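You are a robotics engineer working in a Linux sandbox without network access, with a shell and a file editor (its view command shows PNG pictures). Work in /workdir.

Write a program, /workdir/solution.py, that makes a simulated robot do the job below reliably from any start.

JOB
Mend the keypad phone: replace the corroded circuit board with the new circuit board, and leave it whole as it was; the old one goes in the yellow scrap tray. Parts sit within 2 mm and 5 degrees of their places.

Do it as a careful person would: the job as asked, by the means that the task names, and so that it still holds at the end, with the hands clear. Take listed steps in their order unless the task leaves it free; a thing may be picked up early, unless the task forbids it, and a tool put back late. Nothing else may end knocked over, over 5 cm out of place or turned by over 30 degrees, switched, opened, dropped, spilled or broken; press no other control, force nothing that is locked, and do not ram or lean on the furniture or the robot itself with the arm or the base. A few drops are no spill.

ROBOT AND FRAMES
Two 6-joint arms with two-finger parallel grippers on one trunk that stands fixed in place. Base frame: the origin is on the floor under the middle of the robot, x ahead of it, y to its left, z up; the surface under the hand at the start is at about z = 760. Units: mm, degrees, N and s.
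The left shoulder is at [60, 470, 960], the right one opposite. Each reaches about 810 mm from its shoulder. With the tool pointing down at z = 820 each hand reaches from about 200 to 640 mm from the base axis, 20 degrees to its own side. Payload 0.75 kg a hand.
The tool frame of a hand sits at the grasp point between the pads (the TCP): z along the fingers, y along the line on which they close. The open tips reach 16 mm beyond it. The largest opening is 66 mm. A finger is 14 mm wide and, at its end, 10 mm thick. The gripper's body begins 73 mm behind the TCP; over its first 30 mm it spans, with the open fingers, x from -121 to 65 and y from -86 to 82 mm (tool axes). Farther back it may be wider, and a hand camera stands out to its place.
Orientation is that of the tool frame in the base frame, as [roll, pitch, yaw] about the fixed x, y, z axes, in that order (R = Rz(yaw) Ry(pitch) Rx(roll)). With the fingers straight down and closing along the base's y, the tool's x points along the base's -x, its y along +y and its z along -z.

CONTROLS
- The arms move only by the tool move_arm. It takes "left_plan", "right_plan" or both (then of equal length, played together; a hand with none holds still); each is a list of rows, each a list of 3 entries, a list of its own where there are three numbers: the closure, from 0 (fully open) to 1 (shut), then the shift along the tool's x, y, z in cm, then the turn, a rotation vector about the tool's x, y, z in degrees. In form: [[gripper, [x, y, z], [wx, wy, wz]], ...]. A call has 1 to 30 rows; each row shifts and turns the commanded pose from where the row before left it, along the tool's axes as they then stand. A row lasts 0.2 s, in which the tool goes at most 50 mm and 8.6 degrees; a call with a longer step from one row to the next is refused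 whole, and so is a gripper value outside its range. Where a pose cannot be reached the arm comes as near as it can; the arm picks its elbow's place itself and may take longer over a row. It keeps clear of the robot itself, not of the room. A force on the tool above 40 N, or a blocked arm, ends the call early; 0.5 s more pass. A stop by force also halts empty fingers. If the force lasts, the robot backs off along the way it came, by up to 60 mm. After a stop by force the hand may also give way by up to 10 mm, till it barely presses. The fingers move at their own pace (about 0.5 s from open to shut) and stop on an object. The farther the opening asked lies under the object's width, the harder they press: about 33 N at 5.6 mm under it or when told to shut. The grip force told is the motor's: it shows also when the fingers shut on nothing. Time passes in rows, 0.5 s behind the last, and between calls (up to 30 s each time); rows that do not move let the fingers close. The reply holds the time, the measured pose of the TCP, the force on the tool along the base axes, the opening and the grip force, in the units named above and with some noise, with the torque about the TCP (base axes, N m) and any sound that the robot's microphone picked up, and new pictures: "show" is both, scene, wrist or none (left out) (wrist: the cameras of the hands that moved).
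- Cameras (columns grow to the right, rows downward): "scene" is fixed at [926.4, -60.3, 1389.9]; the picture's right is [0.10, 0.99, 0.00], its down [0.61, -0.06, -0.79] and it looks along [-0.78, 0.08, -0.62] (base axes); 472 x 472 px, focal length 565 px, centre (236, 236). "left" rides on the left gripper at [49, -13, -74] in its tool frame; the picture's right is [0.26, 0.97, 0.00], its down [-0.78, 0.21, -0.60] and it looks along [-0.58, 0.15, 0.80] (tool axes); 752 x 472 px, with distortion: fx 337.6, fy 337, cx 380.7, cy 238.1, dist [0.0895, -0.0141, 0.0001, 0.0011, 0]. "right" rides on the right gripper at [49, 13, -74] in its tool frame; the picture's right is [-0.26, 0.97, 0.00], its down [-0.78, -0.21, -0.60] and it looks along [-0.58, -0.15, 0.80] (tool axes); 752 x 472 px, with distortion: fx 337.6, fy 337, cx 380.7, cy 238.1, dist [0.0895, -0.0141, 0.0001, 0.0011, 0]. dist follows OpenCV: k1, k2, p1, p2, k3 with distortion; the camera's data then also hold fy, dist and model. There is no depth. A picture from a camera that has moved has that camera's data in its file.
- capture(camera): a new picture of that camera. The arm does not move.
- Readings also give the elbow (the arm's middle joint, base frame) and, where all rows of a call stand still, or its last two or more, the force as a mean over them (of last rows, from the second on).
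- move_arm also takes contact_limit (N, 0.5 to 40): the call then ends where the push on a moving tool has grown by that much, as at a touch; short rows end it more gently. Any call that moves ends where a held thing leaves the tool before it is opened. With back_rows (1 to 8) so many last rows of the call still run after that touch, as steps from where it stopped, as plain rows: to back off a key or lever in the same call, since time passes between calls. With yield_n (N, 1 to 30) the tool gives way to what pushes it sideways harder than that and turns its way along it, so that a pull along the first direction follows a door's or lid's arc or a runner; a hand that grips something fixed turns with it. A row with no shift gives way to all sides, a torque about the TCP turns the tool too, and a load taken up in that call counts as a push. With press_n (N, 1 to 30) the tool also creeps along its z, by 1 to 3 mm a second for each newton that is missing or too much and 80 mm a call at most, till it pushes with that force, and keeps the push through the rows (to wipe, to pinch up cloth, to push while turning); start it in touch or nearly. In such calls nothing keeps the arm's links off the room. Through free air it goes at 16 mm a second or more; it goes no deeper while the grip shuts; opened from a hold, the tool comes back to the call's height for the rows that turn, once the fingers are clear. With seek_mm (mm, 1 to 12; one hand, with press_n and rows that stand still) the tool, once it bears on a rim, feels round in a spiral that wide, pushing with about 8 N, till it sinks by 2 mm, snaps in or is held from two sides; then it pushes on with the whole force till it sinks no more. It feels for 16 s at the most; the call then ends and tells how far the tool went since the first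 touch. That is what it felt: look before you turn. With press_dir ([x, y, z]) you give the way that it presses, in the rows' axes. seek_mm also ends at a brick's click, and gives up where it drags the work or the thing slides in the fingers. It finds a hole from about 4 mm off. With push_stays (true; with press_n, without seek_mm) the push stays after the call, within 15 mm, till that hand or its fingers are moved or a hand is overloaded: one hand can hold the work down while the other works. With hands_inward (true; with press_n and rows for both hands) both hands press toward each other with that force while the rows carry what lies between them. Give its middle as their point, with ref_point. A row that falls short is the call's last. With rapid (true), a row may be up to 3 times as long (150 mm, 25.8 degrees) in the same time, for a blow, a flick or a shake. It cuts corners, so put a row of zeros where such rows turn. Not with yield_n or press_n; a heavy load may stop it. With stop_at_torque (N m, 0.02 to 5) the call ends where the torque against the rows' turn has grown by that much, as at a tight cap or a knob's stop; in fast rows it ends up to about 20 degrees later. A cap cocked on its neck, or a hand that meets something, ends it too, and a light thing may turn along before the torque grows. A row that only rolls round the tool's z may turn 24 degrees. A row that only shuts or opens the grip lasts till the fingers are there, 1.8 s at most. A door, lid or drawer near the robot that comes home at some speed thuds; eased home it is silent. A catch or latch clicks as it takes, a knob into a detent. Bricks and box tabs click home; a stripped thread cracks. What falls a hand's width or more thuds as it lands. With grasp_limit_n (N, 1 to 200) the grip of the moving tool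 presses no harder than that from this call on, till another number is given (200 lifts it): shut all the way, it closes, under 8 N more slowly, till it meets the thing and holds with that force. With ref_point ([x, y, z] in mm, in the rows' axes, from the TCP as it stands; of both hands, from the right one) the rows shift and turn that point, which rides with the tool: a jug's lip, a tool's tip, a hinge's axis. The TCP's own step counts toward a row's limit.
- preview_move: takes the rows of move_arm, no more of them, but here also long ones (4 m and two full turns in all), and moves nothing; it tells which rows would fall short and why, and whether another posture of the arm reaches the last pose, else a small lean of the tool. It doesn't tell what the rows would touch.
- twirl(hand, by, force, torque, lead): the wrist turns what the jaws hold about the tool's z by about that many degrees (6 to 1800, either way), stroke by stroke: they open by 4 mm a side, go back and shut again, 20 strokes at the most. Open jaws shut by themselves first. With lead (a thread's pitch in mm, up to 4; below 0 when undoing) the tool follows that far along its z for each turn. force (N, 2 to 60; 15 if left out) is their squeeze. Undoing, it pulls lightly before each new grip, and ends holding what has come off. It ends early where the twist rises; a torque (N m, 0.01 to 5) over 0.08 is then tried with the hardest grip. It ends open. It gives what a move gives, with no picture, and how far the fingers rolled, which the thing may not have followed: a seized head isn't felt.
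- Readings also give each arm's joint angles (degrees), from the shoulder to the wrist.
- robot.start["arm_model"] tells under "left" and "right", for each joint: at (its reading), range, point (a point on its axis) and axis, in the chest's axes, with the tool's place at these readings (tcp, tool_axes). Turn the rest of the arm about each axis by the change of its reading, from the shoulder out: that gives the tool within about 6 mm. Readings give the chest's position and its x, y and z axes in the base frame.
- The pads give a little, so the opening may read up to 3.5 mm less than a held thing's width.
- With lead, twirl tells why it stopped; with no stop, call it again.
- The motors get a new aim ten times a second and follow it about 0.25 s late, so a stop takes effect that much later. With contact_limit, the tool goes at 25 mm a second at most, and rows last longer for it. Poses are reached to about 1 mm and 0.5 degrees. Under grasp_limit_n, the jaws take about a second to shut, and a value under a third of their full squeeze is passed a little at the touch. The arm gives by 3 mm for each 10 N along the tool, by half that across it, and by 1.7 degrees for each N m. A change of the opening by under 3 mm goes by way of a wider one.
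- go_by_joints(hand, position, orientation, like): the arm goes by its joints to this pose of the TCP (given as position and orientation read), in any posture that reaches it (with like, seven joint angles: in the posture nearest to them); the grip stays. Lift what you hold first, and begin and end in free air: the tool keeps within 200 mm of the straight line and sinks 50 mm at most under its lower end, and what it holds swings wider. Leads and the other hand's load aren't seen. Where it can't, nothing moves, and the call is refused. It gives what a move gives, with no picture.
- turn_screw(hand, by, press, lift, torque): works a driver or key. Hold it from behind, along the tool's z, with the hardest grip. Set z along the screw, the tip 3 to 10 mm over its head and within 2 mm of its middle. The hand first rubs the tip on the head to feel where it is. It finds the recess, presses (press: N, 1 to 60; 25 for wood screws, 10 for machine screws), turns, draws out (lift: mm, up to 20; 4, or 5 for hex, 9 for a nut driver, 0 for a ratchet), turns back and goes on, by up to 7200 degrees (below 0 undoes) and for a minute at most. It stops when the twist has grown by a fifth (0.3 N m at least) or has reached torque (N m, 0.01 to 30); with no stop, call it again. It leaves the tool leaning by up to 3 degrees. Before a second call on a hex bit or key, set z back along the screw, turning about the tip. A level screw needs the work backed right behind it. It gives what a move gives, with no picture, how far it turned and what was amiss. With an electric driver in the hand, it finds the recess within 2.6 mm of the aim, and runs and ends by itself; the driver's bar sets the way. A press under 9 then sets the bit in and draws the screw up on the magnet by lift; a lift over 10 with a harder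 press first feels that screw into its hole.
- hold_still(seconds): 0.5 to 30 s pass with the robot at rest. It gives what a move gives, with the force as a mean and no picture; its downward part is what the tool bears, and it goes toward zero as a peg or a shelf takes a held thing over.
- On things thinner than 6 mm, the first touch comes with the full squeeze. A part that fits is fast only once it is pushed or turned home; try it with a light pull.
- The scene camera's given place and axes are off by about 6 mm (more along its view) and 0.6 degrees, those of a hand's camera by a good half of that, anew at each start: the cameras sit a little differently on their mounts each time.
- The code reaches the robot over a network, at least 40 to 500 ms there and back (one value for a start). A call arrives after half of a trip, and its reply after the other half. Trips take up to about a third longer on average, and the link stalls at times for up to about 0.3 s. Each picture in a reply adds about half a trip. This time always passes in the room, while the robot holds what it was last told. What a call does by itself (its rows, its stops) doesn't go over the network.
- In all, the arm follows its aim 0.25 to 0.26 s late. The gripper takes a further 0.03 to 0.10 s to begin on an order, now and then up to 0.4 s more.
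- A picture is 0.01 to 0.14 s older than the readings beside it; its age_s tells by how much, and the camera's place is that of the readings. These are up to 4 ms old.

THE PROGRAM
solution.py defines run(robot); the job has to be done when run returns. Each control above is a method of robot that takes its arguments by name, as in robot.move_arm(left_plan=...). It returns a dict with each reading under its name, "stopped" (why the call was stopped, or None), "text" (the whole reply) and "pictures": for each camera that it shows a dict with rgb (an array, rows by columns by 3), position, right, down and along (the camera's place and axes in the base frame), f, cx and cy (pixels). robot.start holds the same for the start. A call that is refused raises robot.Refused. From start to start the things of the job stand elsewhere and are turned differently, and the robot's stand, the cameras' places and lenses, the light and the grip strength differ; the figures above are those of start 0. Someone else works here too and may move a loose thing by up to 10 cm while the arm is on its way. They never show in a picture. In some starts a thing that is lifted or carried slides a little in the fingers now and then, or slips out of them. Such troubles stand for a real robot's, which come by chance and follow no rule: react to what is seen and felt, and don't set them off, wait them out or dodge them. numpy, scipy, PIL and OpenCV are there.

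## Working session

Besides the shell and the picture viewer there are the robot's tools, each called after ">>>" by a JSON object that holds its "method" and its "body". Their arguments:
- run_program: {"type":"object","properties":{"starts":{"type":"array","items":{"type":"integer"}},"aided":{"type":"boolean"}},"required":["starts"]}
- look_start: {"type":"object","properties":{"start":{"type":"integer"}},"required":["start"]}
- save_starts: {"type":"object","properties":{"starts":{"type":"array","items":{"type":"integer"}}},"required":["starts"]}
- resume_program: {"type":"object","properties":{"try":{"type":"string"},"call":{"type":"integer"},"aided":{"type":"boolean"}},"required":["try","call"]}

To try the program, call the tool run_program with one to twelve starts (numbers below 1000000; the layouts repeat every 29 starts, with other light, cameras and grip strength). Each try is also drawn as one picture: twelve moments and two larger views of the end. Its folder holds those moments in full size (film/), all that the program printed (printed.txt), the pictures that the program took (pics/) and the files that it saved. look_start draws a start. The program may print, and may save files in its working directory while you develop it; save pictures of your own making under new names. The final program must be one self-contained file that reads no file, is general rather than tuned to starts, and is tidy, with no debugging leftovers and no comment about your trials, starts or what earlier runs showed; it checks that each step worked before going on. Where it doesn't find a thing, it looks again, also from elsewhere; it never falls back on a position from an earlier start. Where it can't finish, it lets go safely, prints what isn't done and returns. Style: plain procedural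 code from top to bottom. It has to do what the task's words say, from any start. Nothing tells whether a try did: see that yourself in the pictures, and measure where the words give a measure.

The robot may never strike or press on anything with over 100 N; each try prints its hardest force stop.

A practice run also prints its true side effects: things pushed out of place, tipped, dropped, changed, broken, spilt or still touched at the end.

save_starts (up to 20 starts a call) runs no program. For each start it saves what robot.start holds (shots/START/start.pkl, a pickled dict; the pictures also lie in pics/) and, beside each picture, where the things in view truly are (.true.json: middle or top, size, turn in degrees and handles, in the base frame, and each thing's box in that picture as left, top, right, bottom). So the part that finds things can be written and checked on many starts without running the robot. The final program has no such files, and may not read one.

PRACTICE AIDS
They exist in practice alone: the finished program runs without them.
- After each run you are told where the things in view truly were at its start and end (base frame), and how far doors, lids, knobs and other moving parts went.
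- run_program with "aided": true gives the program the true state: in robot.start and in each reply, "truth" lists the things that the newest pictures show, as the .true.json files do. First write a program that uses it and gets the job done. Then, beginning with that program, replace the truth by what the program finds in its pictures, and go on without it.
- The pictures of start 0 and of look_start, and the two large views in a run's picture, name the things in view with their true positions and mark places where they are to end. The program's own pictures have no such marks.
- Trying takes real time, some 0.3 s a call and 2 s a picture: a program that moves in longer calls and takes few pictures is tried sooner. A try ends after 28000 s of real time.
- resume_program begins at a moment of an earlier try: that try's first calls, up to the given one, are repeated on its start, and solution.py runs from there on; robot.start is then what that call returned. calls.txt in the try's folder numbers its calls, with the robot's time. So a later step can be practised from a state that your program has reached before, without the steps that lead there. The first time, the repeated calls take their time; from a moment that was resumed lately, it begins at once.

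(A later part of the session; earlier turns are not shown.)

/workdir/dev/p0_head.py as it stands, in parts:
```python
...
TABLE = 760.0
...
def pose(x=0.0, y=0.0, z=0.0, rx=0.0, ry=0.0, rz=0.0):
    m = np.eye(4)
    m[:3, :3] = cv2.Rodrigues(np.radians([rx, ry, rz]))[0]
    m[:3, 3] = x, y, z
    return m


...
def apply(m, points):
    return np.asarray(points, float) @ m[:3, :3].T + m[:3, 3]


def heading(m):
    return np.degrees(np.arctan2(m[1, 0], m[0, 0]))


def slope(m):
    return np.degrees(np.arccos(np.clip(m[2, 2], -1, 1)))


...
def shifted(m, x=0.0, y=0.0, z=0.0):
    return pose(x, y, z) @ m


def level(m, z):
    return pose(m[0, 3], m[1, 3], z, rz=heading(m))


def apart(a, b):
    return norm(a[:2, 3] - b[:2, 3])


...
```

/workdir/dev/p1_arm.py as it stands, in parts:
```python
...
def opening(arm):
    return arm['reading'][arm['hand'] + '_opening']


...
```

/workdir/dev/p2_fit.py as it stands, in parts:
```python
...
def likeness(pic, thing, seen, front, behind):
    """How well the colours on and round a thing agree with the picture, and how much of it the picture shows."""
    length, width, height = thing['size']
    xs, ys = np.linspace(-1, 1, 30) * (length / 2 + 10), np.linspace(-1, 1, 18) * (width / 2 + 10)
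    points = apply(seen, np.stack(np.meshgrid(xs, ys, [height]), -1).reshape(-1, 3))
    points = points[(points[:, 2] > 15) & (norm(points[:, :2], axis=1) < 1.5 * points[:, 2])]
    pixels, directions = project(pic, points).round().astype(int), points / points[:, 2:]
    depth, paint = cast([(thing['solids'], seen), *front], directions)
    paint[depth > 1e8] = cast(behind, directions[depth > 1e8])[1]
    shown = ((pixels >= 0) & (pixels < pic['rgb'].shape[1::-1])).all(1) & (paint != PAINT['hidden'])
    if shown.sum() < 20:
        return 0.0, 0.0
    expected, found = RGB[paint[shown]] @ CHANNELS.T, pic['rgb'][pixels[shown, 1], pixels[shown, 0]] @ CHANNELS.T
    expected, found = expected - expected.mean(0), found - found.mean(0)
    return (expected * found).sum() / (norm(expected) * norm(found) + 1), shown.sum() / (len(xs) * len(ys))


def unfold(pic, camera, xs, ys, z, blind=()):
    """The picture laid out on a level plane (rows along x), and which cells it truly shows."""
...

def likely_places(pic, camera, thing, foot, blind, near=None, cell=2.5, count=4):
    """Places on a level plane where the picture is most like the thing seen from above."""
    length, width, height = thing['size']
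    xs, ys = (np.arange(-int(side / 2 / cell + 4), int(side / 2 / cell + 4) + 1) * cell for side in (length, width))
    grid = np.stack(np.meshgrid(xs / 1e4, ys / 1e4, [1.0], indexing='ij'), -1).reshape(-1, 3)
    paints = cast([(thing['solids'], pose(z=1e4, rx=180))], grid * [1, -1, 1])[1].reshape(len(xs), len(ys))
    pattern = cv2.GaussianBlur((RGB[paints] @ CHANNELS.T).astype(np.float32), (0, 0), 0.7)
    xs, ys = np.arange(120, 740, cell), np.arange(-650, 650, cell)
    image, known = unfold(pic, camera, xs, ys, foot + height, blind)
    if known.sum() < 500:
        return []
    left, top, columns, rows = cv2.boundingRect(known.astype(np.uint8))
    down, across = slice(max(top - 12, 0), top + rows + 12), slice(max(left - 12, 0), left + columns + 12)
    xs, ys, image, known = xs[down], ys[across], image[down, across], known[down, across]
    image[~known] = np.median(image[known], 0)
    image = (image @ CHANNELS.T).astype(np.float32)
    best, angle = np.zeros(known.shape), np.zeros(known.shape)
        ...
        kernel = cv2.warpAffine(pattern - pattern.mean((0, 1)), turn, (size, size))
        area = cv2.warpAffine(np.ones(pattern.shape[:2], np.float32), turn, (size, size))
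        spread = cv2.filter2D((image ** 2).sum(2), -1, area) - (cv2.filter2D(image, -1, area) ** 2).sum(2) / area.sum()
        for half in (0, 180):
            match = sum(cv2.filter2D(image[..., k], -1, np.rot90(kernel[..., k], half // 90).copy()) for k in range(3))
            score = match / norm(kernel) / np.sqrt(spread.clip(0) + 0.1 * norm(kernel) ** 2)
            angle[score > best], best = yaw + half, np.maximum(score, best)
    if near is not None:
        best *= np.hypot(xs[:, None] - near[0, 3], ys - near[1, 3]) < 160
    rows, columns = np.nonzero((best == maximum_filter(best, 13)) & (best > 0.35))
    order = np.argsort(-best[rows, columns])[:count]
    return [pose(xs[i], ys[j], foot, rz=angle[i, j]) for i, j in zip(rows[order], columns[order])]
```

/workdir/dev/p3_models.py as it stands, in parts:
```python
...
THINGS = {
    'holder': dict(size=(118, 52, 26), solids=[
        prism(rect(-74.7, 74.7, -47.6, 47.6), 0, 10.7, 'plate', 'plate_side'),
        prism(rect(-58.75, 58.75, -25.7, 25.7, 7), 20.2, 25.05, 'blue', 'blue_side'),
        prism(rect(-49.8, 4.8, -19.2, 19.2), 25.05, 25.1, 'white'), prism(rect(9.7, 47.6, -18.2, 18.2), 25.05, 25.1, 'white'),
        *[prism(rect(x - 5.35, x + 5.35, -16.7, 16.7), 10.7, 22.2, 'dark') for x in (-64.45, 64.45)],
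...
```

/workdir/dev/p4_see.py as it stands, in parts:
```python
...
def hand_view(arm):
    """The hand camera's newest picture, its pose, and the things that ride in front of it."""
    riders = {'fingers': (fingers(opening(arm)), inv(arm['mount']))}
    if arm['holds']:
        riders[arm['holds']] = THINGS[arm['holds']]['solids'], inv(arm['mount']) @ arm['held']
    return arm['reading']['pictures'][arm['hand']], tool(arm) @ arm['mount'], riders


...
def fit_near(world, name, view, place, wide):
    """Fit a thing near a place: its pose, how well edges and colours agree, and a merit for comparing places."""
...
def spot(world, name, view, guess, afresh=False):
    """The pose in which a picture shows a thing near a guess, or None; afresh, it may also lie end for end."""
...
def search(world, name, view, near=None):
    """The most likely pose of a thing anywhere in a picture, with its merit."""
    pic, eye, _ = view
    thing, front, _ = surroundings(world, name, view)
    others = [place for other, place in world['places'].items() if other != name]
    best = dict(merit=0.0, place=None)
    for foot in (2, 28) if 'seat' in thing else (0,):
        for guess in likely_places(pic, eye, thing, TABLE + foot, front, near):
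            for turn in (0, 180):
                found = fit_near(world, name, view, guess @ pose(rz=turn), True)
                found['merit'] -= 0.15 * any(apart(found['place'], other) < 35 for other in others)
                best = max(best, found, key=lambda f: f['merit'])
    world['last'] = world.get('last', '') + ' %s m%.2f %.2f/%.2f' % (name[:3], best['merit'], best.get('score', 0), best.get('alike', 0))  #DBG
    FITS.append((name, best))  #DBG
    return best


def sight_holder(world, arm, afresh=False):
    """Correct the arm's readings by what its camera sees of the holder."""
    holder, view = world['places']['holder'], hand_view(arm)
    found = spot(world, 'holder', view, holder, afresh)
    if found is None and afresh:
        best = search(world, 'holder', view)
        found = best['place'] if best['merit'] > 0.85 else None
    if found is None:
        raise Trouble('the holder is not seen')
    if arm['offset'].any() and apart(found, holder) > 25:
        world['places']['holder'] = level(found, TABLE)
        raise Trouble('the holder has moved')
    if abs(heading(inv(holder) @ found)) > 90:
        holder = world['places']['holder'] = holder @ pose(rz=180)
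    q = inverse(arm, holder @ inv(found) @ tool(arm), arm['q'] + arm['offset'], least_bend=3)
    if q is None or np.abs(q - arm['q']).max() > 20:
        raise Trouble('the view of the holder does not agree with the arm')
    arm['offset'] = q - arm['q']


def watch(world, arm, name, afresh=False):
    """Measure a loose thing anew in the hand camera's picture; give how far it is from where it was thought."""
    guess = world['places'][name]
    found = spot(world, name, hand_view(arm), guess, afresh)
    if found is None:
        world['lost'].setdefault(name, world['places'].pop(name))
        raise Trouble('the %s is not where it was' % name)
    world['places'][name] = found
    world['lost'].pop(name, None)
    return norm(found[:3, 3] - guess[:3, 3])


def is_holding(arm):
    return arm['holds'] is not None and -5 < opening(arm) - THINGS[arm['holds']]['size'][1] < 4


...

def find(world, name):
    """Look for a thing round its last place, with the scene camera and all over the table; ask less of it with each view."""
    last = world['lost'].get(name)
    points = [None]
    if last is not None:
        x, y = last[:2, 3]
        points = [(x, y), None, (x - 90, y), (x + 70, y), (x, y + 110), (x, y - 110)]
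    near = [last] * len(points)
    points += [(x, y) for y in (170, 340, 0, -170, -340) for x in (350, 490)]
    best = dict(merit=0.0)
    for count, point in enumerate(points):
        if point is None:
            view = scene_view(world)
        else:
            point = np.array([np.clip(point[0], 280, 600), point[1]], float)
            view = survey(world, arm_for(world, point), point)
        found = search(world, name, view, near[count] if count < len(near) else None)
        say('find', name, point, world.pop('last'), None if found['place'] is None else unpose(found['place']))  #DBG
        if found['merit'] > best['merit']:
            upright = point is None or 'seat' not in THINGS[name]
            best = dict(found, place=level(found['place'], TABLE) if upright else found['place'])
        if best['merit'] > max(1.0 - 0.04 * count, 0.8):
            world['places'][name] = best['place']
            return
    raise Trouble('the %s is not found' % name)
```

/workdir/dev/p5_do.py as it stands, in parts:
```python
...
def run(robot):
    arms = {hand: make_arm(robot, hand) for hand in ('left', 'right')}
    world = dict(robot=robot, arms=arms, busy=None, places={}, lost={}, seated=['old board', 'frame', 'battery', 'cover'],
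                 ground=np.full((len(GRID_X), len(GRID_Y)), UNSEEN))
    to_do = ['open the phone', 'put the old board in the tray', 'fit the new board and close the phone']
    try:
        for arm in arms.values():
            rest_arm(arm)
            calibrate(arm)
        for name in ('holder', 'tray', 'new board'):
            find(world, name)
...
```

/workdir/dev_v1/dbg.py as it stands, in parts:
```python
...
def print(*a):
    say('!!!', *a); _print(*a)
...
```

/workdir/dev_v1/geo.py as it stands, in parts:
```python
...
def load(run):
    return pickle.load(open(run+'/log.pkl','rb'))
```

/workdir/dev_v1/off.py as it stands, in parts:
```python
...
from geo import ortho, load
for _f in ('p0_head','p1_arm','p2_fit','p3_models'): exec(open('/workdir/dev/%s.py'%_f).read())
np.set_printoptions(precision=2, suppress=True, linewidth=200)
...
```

View /workdir/tmp/a.png

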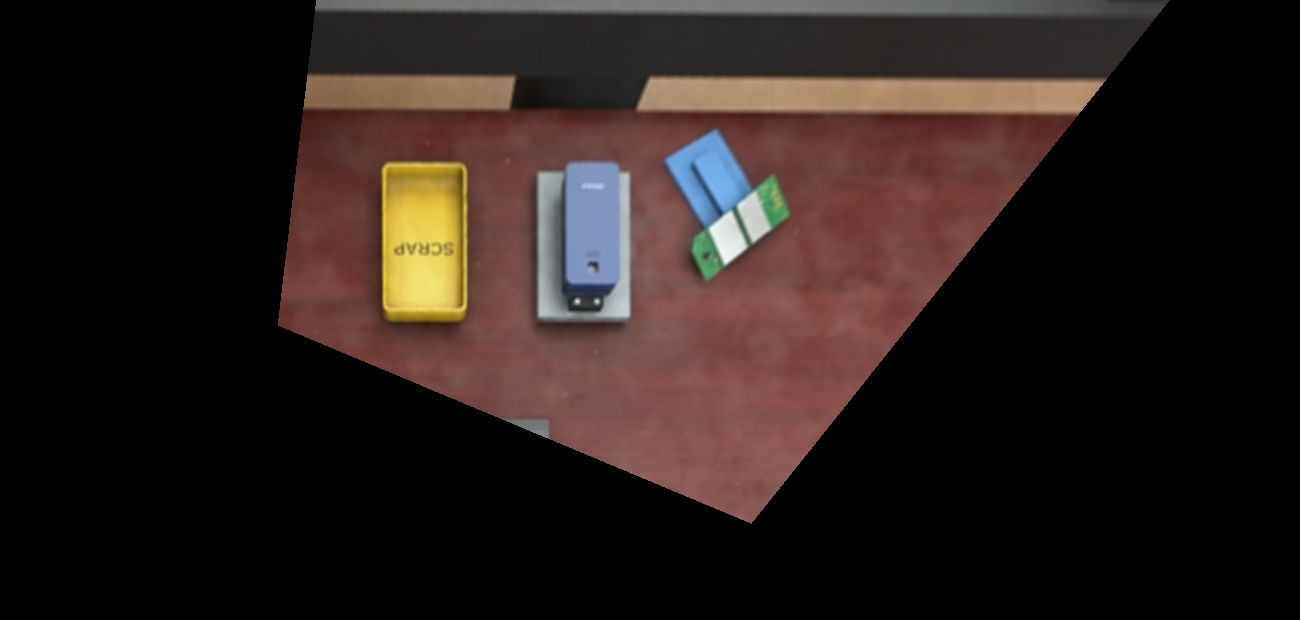

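```bash
cd /workdir; ls shots/16 shots/16/pics; python -c "
import json
t=json.load(open('shots/16/pics/000_scene.true.json'))
print(json.dumps(t)[:1500])"; grep -h "^find" runs/028_start{6,13,16}/trace.txt | head -20; ls runs | tail -40 | tr '\n' ' '
```

```text
shots/16:
pics
start.pkl

shots/16/pics:
000_left.json
000_left.png
000_left.true.json
000_right.json
000_right.png
000_right.true.json
000_scene.json
000_scene.png
000_scene.true.json
{"time_s": 0.0, "things": [{"name": "new circuit board", "centre": [436.0, 197.0, 770.0], "size": [42.0, 108.0, 5.0], "yaw": 12.0, "tilt": 15, "foot_top_z": [760.0, 780.0], "box": [322, 305, 405, 341]}, {"name": "inner frame", "centre": [450.0, 50.0, 792.0], "size": [52.0, 118.0, 11.0], "yaw": -90.0, "tilt": 0, "foot_top_z": [786.0, 797.0], "box": [230, 312, 297, 378]}, {"name": "blue back cover", "centre": [450.0, 50.0, 798.0], "size": [53.0, 119.0, 9.0], "yaw": -90.0, "tilt": 0, "foot_top_z": [793.0, 802.0], "box": [230, 296, 298, 375]}, {"name": "yellow scrap tray", "top": [450.0, -115.0, 764.0], "size": [76.0, 140.0], "yaw": -90.0}, {"name": "board rest", "centre": [492.0, 196.0, 765.0], "size": [64.0, 120.0, 11.0], "yaw": -66.0, "tilt": 0, "foot_top_z": [760.0, 771.0], "box": [331, 329, 438, 398]}, {"name": "keypad phone holder", "centre": [450.0, 50.0, 774.0], "size": [96.0, 150.0, 28.0], "yaw": -90.0, "tilt": 0, "foot_top_z": [760.0, 788.0], "box": [210, 304, 319, 407]}, {"name": "yellow scrap tray", "centre": [450.0, -115.0, 771.0], "size": [85.0, 150.0, 22.0], "yaw": -90.0, "tilt": 0, "foot_top_z": [760.0, 782.0], "box": [87, 321, 175, 437]}, {"name": "charging plug", "centre": [523.0, -280.0, 763.0], "size": [11.0, 6.0, 24.0], "yaw": -90.0, "tilt": 90, "foot_top_z": [760.0, 766.0]}, {"name": "charging cable", "centre":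 [491.0, -363.0, 763.0], "corners": [[592.0, -455.0, 772.0], [511.0, -280.0, 763.0], [420.0, -316.0, 762.0], [590.0, -459.0, 774.0]], "top_z": 774.0}]
find holder None  hol m1.22 0.97/0.84 [445.4 -44.  756.5   0.3   0.5  -0.4]
find tray None  tra m1.15 0.91/0.80 [ 453.5 -206.4  760.6    0.     1.5   -0.9]
find new board None  new m1.19 0.95/0.84 [554.8 201.5 784.3  -0.6  -1.4  -1.6]
find frame [446.3 -42.9]  fra m0.95 0.89/0.74 [444.4 -41.9 786.7   0.7   1.8   0.7]
find frame None  fra m0.96 0.86/0.85 [455.  -43.6 788.3   0.1  -0.6   0.3]
find frame [356.3 -42.9]  fra m0.96 0.88/0.75 [441.7 -45.6 788.4  -0.2   0.6   0.1]
find new board [554.8 201.5]  new m1.23 0.96/0.92 [519.  212.3 756.7  -1.   -0.1  -1.6]
find battery [ 330.7 -146.6]  bat m1.16 0.89/0.93 [ 342.8 -201.7  765.1   -0.5    2.7  -90.7]
find battery [ 345.  -202.1]  bat m1.12 0.90/0.78 [ 336.7 -203.1  766.2   -3.1    2.7  -90.6]
find battery [ 369.2 -128.2]  bat m0.82 0.66/0.58 [ 377.9 -124.9  762.    -1.3    0.7   -4.1]
find battery None  bat m0.97 0.81/0.56 [ 385.4 -122.6  764.2   -0.2   -0.    -3.1]
find battery [ 369.2 -128.2]  bat m0.72 0.60/0.55 [ 373.7 -127.1  774.8   -1.3    9.2   -3.1]
find battery None  bat m0.97 0.81/0.55 [ 385.4 -122.6  764.2   -0.2   -0.1   -3.1]
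find battery [ 369.2 -128.2]  bat m0.71 0.73/0.59 [443.9 -34.6 756.9   3.4   7.4   2.6]
find battery None  bat m0.97 0.81/0.56 [ 385.4 -122.6  764.2   -0.2   -0.1   -3.1]
find battery [ 369.2 -128.2]  bat m0.81 0.64/0.57 [ 378.  -124.5  761.7   -1.     0.7   -4.3]
find battery None  bat m0.97 0.81/0.56 [ 385.4 -122.6  764.1   -0.3   -0.1   -3.1]
find battery [ 369.2 -128.2]  bat m0.81 0.64/0.58 [ 378.6 -124.4  760.9   -1.     0.5   -4.4]
find battery None  bat m0.98 0.81/0.56 [ 385.4 -122.6  764.2   -0.2   -0.1   -3.1]
find battery [ 369.2 -128.2]  bat m0.82 0.66/0.57 [ 377.9 -125.1  762.1   -1.7    0.4   -4.3]
007_start11 008_start0 008_start11 008_start3 009_start0 010_start0 011_start0 012_start0 013_start0 014_start0 014_start5 015_start0 016_start0 017_start0 018_start0 019_start0 020_start0 021_start0 022_start0 023_start1 023_start10 023_start13 023_start16 023_start17 023_start18 023_start22 023_start24 023_start26 023_start28 023_start3 023_start6 024_start1 024_start6 025_start1 026_start1 027_start1 028_start13 028_start16 028_start28 028_start6 
```

```bash
cd /workdir; head -12 runs/028_start16/trace.txt | cut -c1-170; python - <<'E'
import re
s=open('/workdir/dev/p2_fit.py').read()
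old="""    length, width, height = thing['size']
    xs, ys = (np.arange(-int(side / 2 / cell + 4), int(side / 2 / cell + 4) + 1) * cell for side in (length, width))
"""
new="""    extent = np.abs(np.vstack([solid['edges'] for solid in thing['solids']])).max(0)
    xs, ys = (np.arange(-int(side / cell + 4), int(side / cell + 4) + 1) * cell for side in extent[:2])
"""
assert old in s
s=s.replace(old,new).replace("image, known = unfold(pic, camera, xs, ys, foot + height, blind)","image, known = unfold(pic, camera, xs, ys, foot + extent[2] / 2, blind)")
open('/workdir/dev/p2_fit.py','w').write(s)
E
cat > tmp/s2.py <<'E'
exec(open('/workdir/dev/off.py').read())
import json,glob,time
FITS=[]
def say(*a): print(*a)
exec(open('/workdir/dev/p4_see.py').read())
def scene(path):
    pic=json.load(open(path+'.json')); pic['rgb']=cv2.imread(path+'.png')[:,:,::-1].copy()
    u, _, vt = np.linalg.svd(np.c_[pic['right'], pic['down'], pic['along']])
    eye = pose(*pic['position']); eye[:3, :3] = u @ vt
    return pic,eye,{}
def truth(k):
    T={}
    for f in glob.glob('shots/%d/pics/*.true.json'%k):
        for t in json.load(open(f))['things']:
            if 'centre' in t: T[t['name']]=t
    return T
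NAMES={'holder':'keypad phone holder','tray':'yellow scrap tray','new board':'new circuit board','rest':'board rest'}
if __name__=='__main__':
  np.set_printoptions(precision=0)
  for k in range(int(sys.argv[1]),int(sys.argv[2])):
    v=scene('shots/%d/pics/000_scene'%k); T=truth(k)
    w=dict(places={},seated=['old board','frame','battery','cover'],lost={})
    line='%2d'%k
    for n in ('holder','tray','new board'):
        b=search(w,n,v)
        t=T.get(NAMES[n])
        if b['place'] is None or t is None: line+=' | none'; continue
        p=b['place']; c=apply(p,[0,0,2.5 if n=='new board' else 0]); tc=np.array(t['centre']); 
        if n!='new board': tc[2]=760
        line+=' | %.2f %s y%3.0f t%2.0f/%2d'%(b['merit'],(c-tc).round()+0,(heading(p)-t['yaw'])%180-90,slope(p),t['tilt'])
        if b['merit']>.8: w['places'][n]=p
    print(line,flush=True)
E
(python tmp/s2.py 0 15 > tmp/o1 & python tmp/s2.py 15 29 > tmp/o2; wait); cat tmp/o1 tmp/o2
```

```text
mount left [-1.9 -3.5  6.5  0.  -0.  -0.2] [0.  0.2 0.3]
mount right [ 0.3 -0.3 -0.8 -0.  -0.2  0.3] [0.  0.1 0.7]
find holder None  hol m0.12 0.13/0.00 [197.5 226.5 766.3   2.6  -0.5 -92. ]
  0   34 l survey [ 311.5  211.5 1004.3    0.     0.2  -46.1] F [-1.  2. -2.] o 65.9   
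find holder [350. 170.]  hol m1.10 0.84/0.93 [441.4  50.8 763.6  -3.6   2.7   7.2]
find tray None  tra m1.12 0.93/0.66 [ 466.1 -123.4  767.3   -1.2   -0.2 -179.7]
find new board None  new m0.92 0.79/0.69 [465.1 177.3 789.9 -12.  -10.4 100. ]
  1   52 l adjust [405.2  75.3 923.5   6.1  -2.1 -46. ] F [ 3. -2.  1.] o 65.9   hol 0.92/0.92 [ 3.8 -0.1  1.3 -6.  -0.8  6.1]
  2   55 l adjust [421.   77.2 871.2  -0.4  -1.1 -47.7] F [ 0.  0. -1.] o 65.9   hol 0.84/0.91 [ 3.5 -1.2  3.1 -6.2 -2.5  5.7]
  3   60 l survey [ 309.9  209.7 1003.6   -0.2   -0.8  -46.1] F [ 0.  1. -1.] o 65.9   
find new board [350. 170.]  new m1.07 0.91/0.76 [426.3 216.6 766.8  -9.6 -12.4 108. ]
PLAN cover aside left 0 0 0 table 5.4
 0 | 1.19 [12. -8.  1.] y  1 t 0/ 0 | 1.16 [12. -9. -4.] y  1 t 1/ 0 | 1.06 [ 9. -8.  1.] y  1 t 2/ 3
 1 | 1.25 [  0. -12.  -4.] y -0 t 0/ 0 | 1.16 [ -2. -12.  -8.] y  0 t 2/ 0 | 1.06 [-31.   3.  20.] y  0 t 9/ 8
 2 | 1.21 [7. 4. 3.] y -0 t 0/ 0 | 1.19 [10.  2. -4.] y  0 t 0/ 0 | 1.10 [9. 1. 0.] y  0 t 0/ 0
 3 | 1.12 [-4. -2.  3.] y  0 t 1/ 0 | 1.13 [-5. -3.  2.] y -0 t 2/ 0 | 0.59 [ 173. -289.   21.] y-42 t 7/10
 4 | 1.25 [2. 2. 4.] y -0 t 0/ 0 | 1.15 [1. 2. 0.] y -1 t 2/ 0 | 0.93 [12.  7. 18.] y -1 t 4/ 7
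 5 | 1.15 [ 8. -5.  7.] y  0 t 1/ 0 | 1.14 [ 5. -7. -1.] y -0 t 2/ 0 | 1.01 [18. -2. 26.] y -1 t 5/ 7
 6 | 1.22 [-9.  5. -7.] y -0 t 1/ 0 | 1.15 [-3.  6. -5.] y -1 t 2/ 0 | 1.19 [21. -2. 22.] y -1 t 2/ 0
 7 | 1.14 [-11.  10.   9.] y  0 t 1/ 0 | 1.18 [-3. 10. 12.] y  0 t 2/ 0 | 1.05 [ 6.  1. 26.] y -0 t 5/ 5
 8 | 1.12 [-2.  1. 11.] y -0 t 1/ 0 | 1.19 [-3.  0.  9.] y -1 t 3/ 0 | 0.90 [ 5.  2. 24.] y -0 t 9/ 8
 9 | 1.16 [ 9. 10. -1.] y  0 t 1/ 0 | 1.15 [10. 12. -4.] y  0 t 1/ 0 | 1.21 [ 9.  9. -1.] y -0 t 1/ 0
10 | 1.19 [ 0. 14.  6.] y -0 t 1/ 0 | 1.17 [-4. 13. -2.] y -1 t 2/ 0 | 1.07 [14. 12. 22.] y  0 t 1/ 0
11 | 1.09 [ 8. -1. -2.] y  0 t 0/ 0 | 1.15 [ 9. -3. -2.] y -1 t 2/ 0 | 1.02 [ 7.  0. -3.] y  1 t 6/ 7
12 | 1.16 [2. 8. 3.] y  0 t 1/ 0 | 1.14 [1. 7. 1.] y -0 t 2/ 0 | 0.90 [-11.  -7.  17.] y -1 t 9/10
13 | 1.15 [7. 4. 8.] y -0 t 0/ 0 | 1.17 [ 2.  7. -1.] y -0 t 2/ 0 | 0.94 [10.  0. 17.] y -2 t 4/ 0
14 | 1.23 [-1. -5.  6.] y -0 t 1/ 0 | 1.19 [-3. -6.  2.] y -1 t 2/ 0 | 1.20 [ 3. -4.  6.] y  0 t 1/ 0
15 | 1.14 [7. 1. 3.] y  0 t 0/ 0 | 1.19 [8. 1. 1.] y  0 t 1/ 0 | 1.07 [16. -7. 24.] y -0 t 1/ 3
16 | 1.14 [ 8. -8.  2.] y  0 t 0/ 0 | 1.13 [15. -8.  6.] y  0 t 1/ 0 | 0.91 [ 27. -19.  21.] y -2 t14/15
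17 | 1.23 [ -5. -13.   5.] y  0 t 0/ 0 | 1.14 [ -8. -16.  -3.] y -0 t 3/ 0 | 1.05 [-11. -13.  -2.] y  1 t15/16
18 | 1.11 [ 1. -3.  2.] y  0 t 1/ 0 | 1.08 [-3. -5. -6.] y -1 t 2/ 0 | 0.95 [-1. -2. -2.] y  0 t16/18
19 | 1.19 [ 4. -3. -8.] y -0 t 0/ 0 | 1.19 [ 9. -2. -3.] y  0 t 1/ 0 | 1.05 [ 19. -12.  17.] y -1 t 1/ 6
20 | 1.13 [-3.  6.  6.] y -0 t 0/ 0 | 1.17 [-4.  5.  1.] y -0 t 1/ 0 | 0.99 [-5.  8. -3.] y -1 t 6/ 9
21 | 1.21 [  0. -10.  -3.] y  0 t 0/ 0 | 1.12 [  2. -11.  -2.] y  0 t 0/ 0 | 1.06 [  7. -41.  23.] y -0 t 4/ 2
22 | 1.23 [-4.  8. -2.] y -0 t 0/ 0 | 1.18 [-2. 10. -3.] y -1 t 1/ 0 | 1.02 [-5.  9. -3.] y  1 t 9/10
23 | 1.23 [ 6.  1. -1.] y -0 t 1/ 0 | 1.19 [ 8.  2. -2.] y -1 t 1/ 0 | 1.19 [11.  1.  4.] y  0 t 1/ 0
24 | 1.15 [2. 5. 5.] y -0 t 0/ 0 | 1.15 [ 0.  4. -3.] y -0 t 1/ 0 | 1.01 [1. 5. 2.] y -0 t 6/ 5
25 | 1.23 [-2.  1. 10.] y -0 t 1/ 0 | 0.91 [-200. -398.  -11.] y-87 t 7/ 0 | 1.08 [ 5.  4. 17.] y -0 t 7/ 7
26 | 1.24 [ -8. -14.   0.] y -1 t 1/ 0 | 1.16 [ -9. -17.  -4.] y  1 t 4/ 0 | 1.11 [ -8. -14.   0.] y -1 t 5/ 6
27 | 1.18 [ -4. -15.   3.] y  1 t 1/ 0 | 1.11 [-10. -17.  -6.] y -0 t 3/ 0 | 0.95 [ -7. -13.  -1.] y  0 t 6/ 6
28 | 1.15 [ -2. -10.   8.] y  0 t 1/ 0 | 1.19 [  4. -10.  14.] y  0 t 1/ 0 | 1.05 [  8. -17.  20.] y -2 t17/19
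```

```bash
cd /workdir; grep -n -B1 -A1 "press\|heard" runs/028_start13/trace.txt | cut -c1-150 | tail -32; cp -r dev dev_v2; python - <<'E'
def sub(path, old, new):
    s=open(path).read(); assert s.count(old)==1, (s.count(old), old); open(path,'w').write(s.replace(old,new))
P2,P4,P5=['/workdir/dev/%s.py'%n for n in ('p2_fit','p4_see','p5_do')]
sub(P2,"def likely_places(pic, camera, thing, foot, blind, near=None, cell=2.5, count=4):","def likely_places(pic, camera, thing, foot, blind, near, radius, cell=2.5, count=4):")
sub(P2,"ys - near[1, 3]) < 160","ys - near[1, 3]) < radius")
sub(P4,"""    best = dict(merit=0.0, place=None)
    for foot in (2, 28) if 'seat' in thing else (0,):
        for guess in likely_places(pic, eye, thing, TABLE + foot, front, near):
            for turn in (0, 180):
                found = fit_near(world, name, view, guess @ pose(rz=turn), True)
                found['merit'] -= 0.15 * any(apart(found['place'], other) < 35 for other in others)
                best = max(best, found, key=lambda f: f['merit'])
""","""    guesses = likely_places(pic, eye, thing, TABLE + 4 * ('seat' in thing), front, near, 160)
    if 'seat' in thing:
        guesses += likely_places(pic, eye, thing, TABLE + 28, front, world['places']['holder'], 70, count=2)
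    best = dict(merit=0.0, place=None)
    for guess, turn in product(guesses, (0, 180)):
        found = fit_near(world, name, view, guess @ pose(rz=turn), True)
        found['merit'] -= 0.15 * any(apart(found['place'], other) < 35 for other in others)
        found['merit'] -= 0.08 * sum(missed == name and apart(found['place'], place) < 15 for missed, place in world['missed'])
        best = max(best, found, key=lambda f: f['merit'])
""")
sub(P4,"""def sight_holder(world, arm, afresh=False):
    \"\"\"Correct the arm's readings by what its camera sees of the holder.\"\"\"
    holder, view = world['places']['holder'], hand_view(arm)
    found = spot(world, 'holder', view, holder, afresh)
    if found is None and afresh:
        best = search(world, 'holder', view)
        found = best['place'] if best['merit'] > 0.85 else None
""","""def locate(world, arm, name, afresh):
    \"\"\"The pose in which the hand camera shows a thing at its last place or, afresh, round it; else None.\"\"\"
    guess, view = world['places'][name], hand_view(arm)
    found = spot(world, name, view, guess, afresh)
    if found is None and afresh:
        best = search(world, name, view, near=guess)
        found = best['place'] if best['merit'] > 0.9 else None
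    return found


def sight_holder(world, arm, afresh=False):
    \"\"\"Correct the arm's readings by what its camera sees of the holder.\"\"\"
    holder, found = world['places']['holder'], locate(world, arm, 'holder', afresh)
""")
sub(P4,"""    guess = world['places'][name]
    found = spot(world, name, hand_view(arm), guess, afresh)
    if found is None:
""","""    guess, found = world['places'][name], locate(world, arm, name, afresh)
    if found is None:
        world['missed'].append((name, guess))
""")
sub(P4,"-5 < opening(arm) - THINGS[arm['holds']]['size'][1] < 4","-5 < opening(arm) - THINGS[arm['holds']]['size'][1] < 2")
sub(P4,"""    points += [(x, y) for y in (170, 340, 0, -170, -340) for x in (350, 490)]
""","""    middle = world['places'].get('holder', pose(400)) if last is None else last
    points += sorted(product((350, 490), (170, 340, 0, -170, -340)), key=lambda point: apart(pose(*point), middle))
""")
sub(P4,"""            upright = point is None or 'seat' not in THINGS[name]
            best = dict(found, place=level(found['place'], TABLE) if upright else found['place'])
""","""            best = found if 'seat' in THINGS[name] else dict(found, place=standing(found['place'], view[1]))
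""")
sub(P4,"""def find(world, name):""","""def standing(place, eye):
    \"\"\"A pose set upright on the table, moved there along the line of sight.\"\"\"
    sight = place[:3, 3] - eye[:3, 3]
    return level(shifted(place, *sight * (TABLE - place[2, 3]) / sight[2]), TABLE)


def find(world, name):""")
sub(P5,"lost={}, seated","lost={}, missed=[], seated")
s=open('/workdir/tmp/s2.py').read()
s=s.replace("lost={})","lost={},missed=[])").replace("('holder','tray','new board')","('holder','tray','new board','rest')").replace("p=b['place'];","p=b['place'] if n=='new board' else standing(b['place'],v[1]);").replace("search(w,n,v)","search(w,n,v,w['places'].get('new board') if n=='rest' else None)")
s=s.replace("line+=' | %.2f %s y%3.0f t%2.0f/%2d'%(b['merit'],(c-tc).round()+0,(heading(p)-t['yaw'])%180-90,slope(p),t['tilt'])","""if n=='holder': e0=c-tc
        line+=' | %.2f %s y%d'%(b['merit'],(c-tc-(e0 if n!='holder' else 0)).round().astype(int),(heading(p)-t['yaw'])%180-90)""")
open('/workdir/tmp/s2.py','w').write(s)
E
(python tmp/s2.py 0 15 > tmp/o1 & python tmp/s2.py 15 29 > tmp/o2; wait); cat tmp/o1 tmp/o2 | tr -s ' '
```

```text
27- 13  126 l take0  [-0.9 -1.6 -0.3  0.1  0.2  0. ] F [-1.  2.  0.] o 65.8   hol 0.95/0.79 
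28:    heard: pop 128
29- 14  128 l grip   [355.7  -1.1 814.    0.2   0.   -0.2] F [ 1. -1.  0.] o 52.3   
--
50- 31  200 l grip   [337.3  -0.3 805.7   0.3   0.3  -0.1] F [-1.  1.  0.] o 51.3   
51:    heard: pop 203
52- 32  203 l lift   [337.4  -0.5 820.6   0.4   0.3  -0.1] F [-2.  1. -1.] o 51.3   fra 0.93/0.84 [ 0.2  0.2 -0.5  0.8  0.3  0.1]
--
98- 74  352 l check  [-0.5 -0.2  0.8  0.2  0.   0. ] F [ 2. -3.  0.] o 63.0   hol 0.94/0.88 frame 0.5 [0.7 0.8 0.9 0.7]
99:    heard: snap 358
100: 75  358 l press  [ 1.9 -1.2 -0.5 -0.2 -0.1  0.1] F [ 0. -1.  6.] o 26.1 stopped in row 8 (  
101: 76  365 l press  [ 0.4  1.5 -2.5  0.3  0.2  0.1] F [-1.  2.  2.] o 26.0 stopped in row 8 (  
102: 77  373 l press  [ 0.2 -3.3 -2.  -0.2 -0.1  0. ] F [ 3. -5.  6.] o 26.2 stopped in row 8 (  
103- 78  378 l look   [-34.5   3.   52.8   0.2   0.2  -0.1] F [-1.  3. -1.] o 63.0   fra 0.93/0.86 frame moved 1 slope 0.3
--
138-111  465 l check  [-0.2 -0.2  1.5 -0.1  0.1  0. ] F [ 2. -2.  1.] o 64.5   hol 0.94/0.84 cover 0.2 [1.4 1.3 1.6 1.7]
139:    heard: snap 472
140:112  472 l press  [ 0.8 -1.7 -1.1 -0.3 -0.1  0. ] F [-1.  2.  8.] o 26.9 stopped in row 10   
141:113  479 l press  [ 0.  -0.9 -1.   0.   0.1  0.1] F [0. 0. 2.] o 26.4 stopped in row 9 (  
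142:114  487 l press  [-0.5  1.3 -1.8  0.4  0.4  0. ] F [ 2. -3.  6.] o 26.2 stopped in row 8 (  
143-115  492 l look   [-36.2   0.1  55.9  -0.2  -0.4   0.1] F [ 2. -3. -1.] o 64.4   cov 0.91/0.85 cover moved 1 slope 0.2
 0 | 1.19 [11 -8 0] y0 | 1.16 [5 1 0] y0 | 1.06 [-1 0 2] y1 | 1.19 [-3 1 0] y0
 1 | 1.25 [-5 -9 0] y0 | 1.16 [-6 4 0] y0 | 1.07 [ 2 -1 -1] y1 | 1.15 [0 0 0] y0
 2 | 1.21 [9 2 0] y0 | 1.19 [-2 4 0] y0 | 1.10 [-2 0 2] y0 | 0.96 [ 0 -1 0] y0
 3 | 1.12 [-1 1 0] y0 | 1.13 [-3 -3 0] y0 | 0.62 [ 206 -274 -7] y-44 | 0.94 [-1 1 0] y0
 4 | 1.25 [-1 0 0] y0 | 1.15 [2 3 0] y-1 | 0.92 [3 2 3] y0 | 1.19 [2 0 0] y0
 5 | 1.15 [ 4 -7 0] y0 | 1.14 [1 1 0] y0 | 0.96 [4 3 5] y-1 | 1.18 [0 2 0] y0
 6 | 1.22 [-1 6 0] y0 | 1.15 [4 2 0] y0 | 1.18 [ 6 -2 5] y0 | 1.20 [1 0 0] y0
 7 | 1.14 [-19 13 0] y0 | 1.18 [ 5 -3 0] y0 | 1.04 [4 0 4] y0 | 1.19 [2 4 0] y0
 8 | 1.12 [-7 -1 0] y0 | 1.19 [ 0 -3 0] y0 | 0.87 [4 3 5] y0 | 0.32 [3 3 0] y42
 9 | 1.16 [ 9 11 0] y0 | 1.15 [2 7 0] y0 | 1.21 [ 0 -1 0] y0 | 1.20 [ 0 -1 0] y0
10 | 1.19 [-5 14 0] y0 | 1.17 [3 0 0] y0 | 1.05 [6 0 5] y0 | 1.16 [2 1 0] y0
11 | 1.09 [ 9 -3 0] y0 | 1.15 [ 1 -2 0] y0 | 1.02 [-1 1 -2] y1 | 0.27 [ 0 -4 0] y58
12 | 1.16 [ 4 10 0] y0 | 1.14 [-2 -2 0] y0 | 0.88 [ 5 8 -7] y-3 | 0.87 [-13 3 0] y0
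13 | 1.15 [3 7 0] y0 | 1.17 [0 1 0] y0 | 0.91 [ 0 1 -3] y-1 | 0.74 [-25 -27 0] y-86
14 | 1.23 [-5 -6 0] y0 | 1.19 [ 0 -1 0] y0 | 1.20 [8 1 7] y0 | 1.21 [2 2 0] y0
15 | 1.14 [5 2 0] y0 | 1.19 [ 3 -1 0] y0 | 1.04 [ 4 -2 8] y0 | 1.19 [0 1 0] y0
16 | 1.14 [ 7 -7 0] y0 | 1.13 [ 3 -1 0] y0 | 0.80 [-1 2 -2] y-2 | 1.02 [-1 1 0] y1
17 | 1.23 [ -9 -14 0] y0 | 1.14 [ 3 -1 0] y0 | 1.05 [-2 1 -1] y0 | 1.19 [0 1 0] y0
18 | 1.11 [-1 -3 0] y0 | 1.08 [ 4 -1 0] y0 | 0.96 [ 1 0 -1] y0 | 1.18 [1 0 0] y0
19 | 1.19 [ 9 -4 0] y0 | 1.19 [1 2 0] y0 | 1.02 [ 1 -3 2] y0 | 1.14 [ 1 -3 0] y0
20 | 1.13 [-5 6 0] y0 | 1.17 [ 1 -1 0] y0 | 0.99 [ 1 2 -2] y-1 | 1.09 [1 0 0] y0
21 | 1.21 [ 1 -12 0] y0 | 1.12 [2 0 0] y0 | 1.03 [ 0 -5 1] y0 | 1.17 [ 0 -2 0] y1
22 | 1.23 [-2 9 0] y0 | 1.18 [2 3 0] y0 | 1.02 [-2 0 -3] y0 | 0.42 [8 8 0] y-47
23 | 1.23 [7 2 0] y0 | 1.19 [2 2 0] y0 | 1.20 [ 5 -1 5] y0 | 1.17 [0 0 0] y0
24 | 1.15 [0 3 0] y0 | 1.15 [2 2 0] y0 | 1.02 [2 1 4] y0 | 1.17 [ 1 -1 0] y0
25 | 1.23 [-8 -5 0] y0 | 0.91 [-181 -376 0] y-86 | 1.07 [7 6 8] y0 | 1.15 [1 3 0] y0
26 | 1.24 [ -8 -14 0] y-1 | 1.16 [-4 1 0] y0 | 1.11 [-1 1 2] y-1 | 1.21 [2 1 0] y-1
27 | 1.18 [ -7 -15 0] y0 | 1.11 [ 4 -1 0] y0 | 0.95 [ 1 1 -1] y0 | 1.18 [0 1 0] y0
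28 | 1.15 [-7 -8 0] y0 | 1.19 [ 1 -2 0] y0 | 1.00 [0 2 0] y-2 | 1.16 [-2 1 0] y0
```

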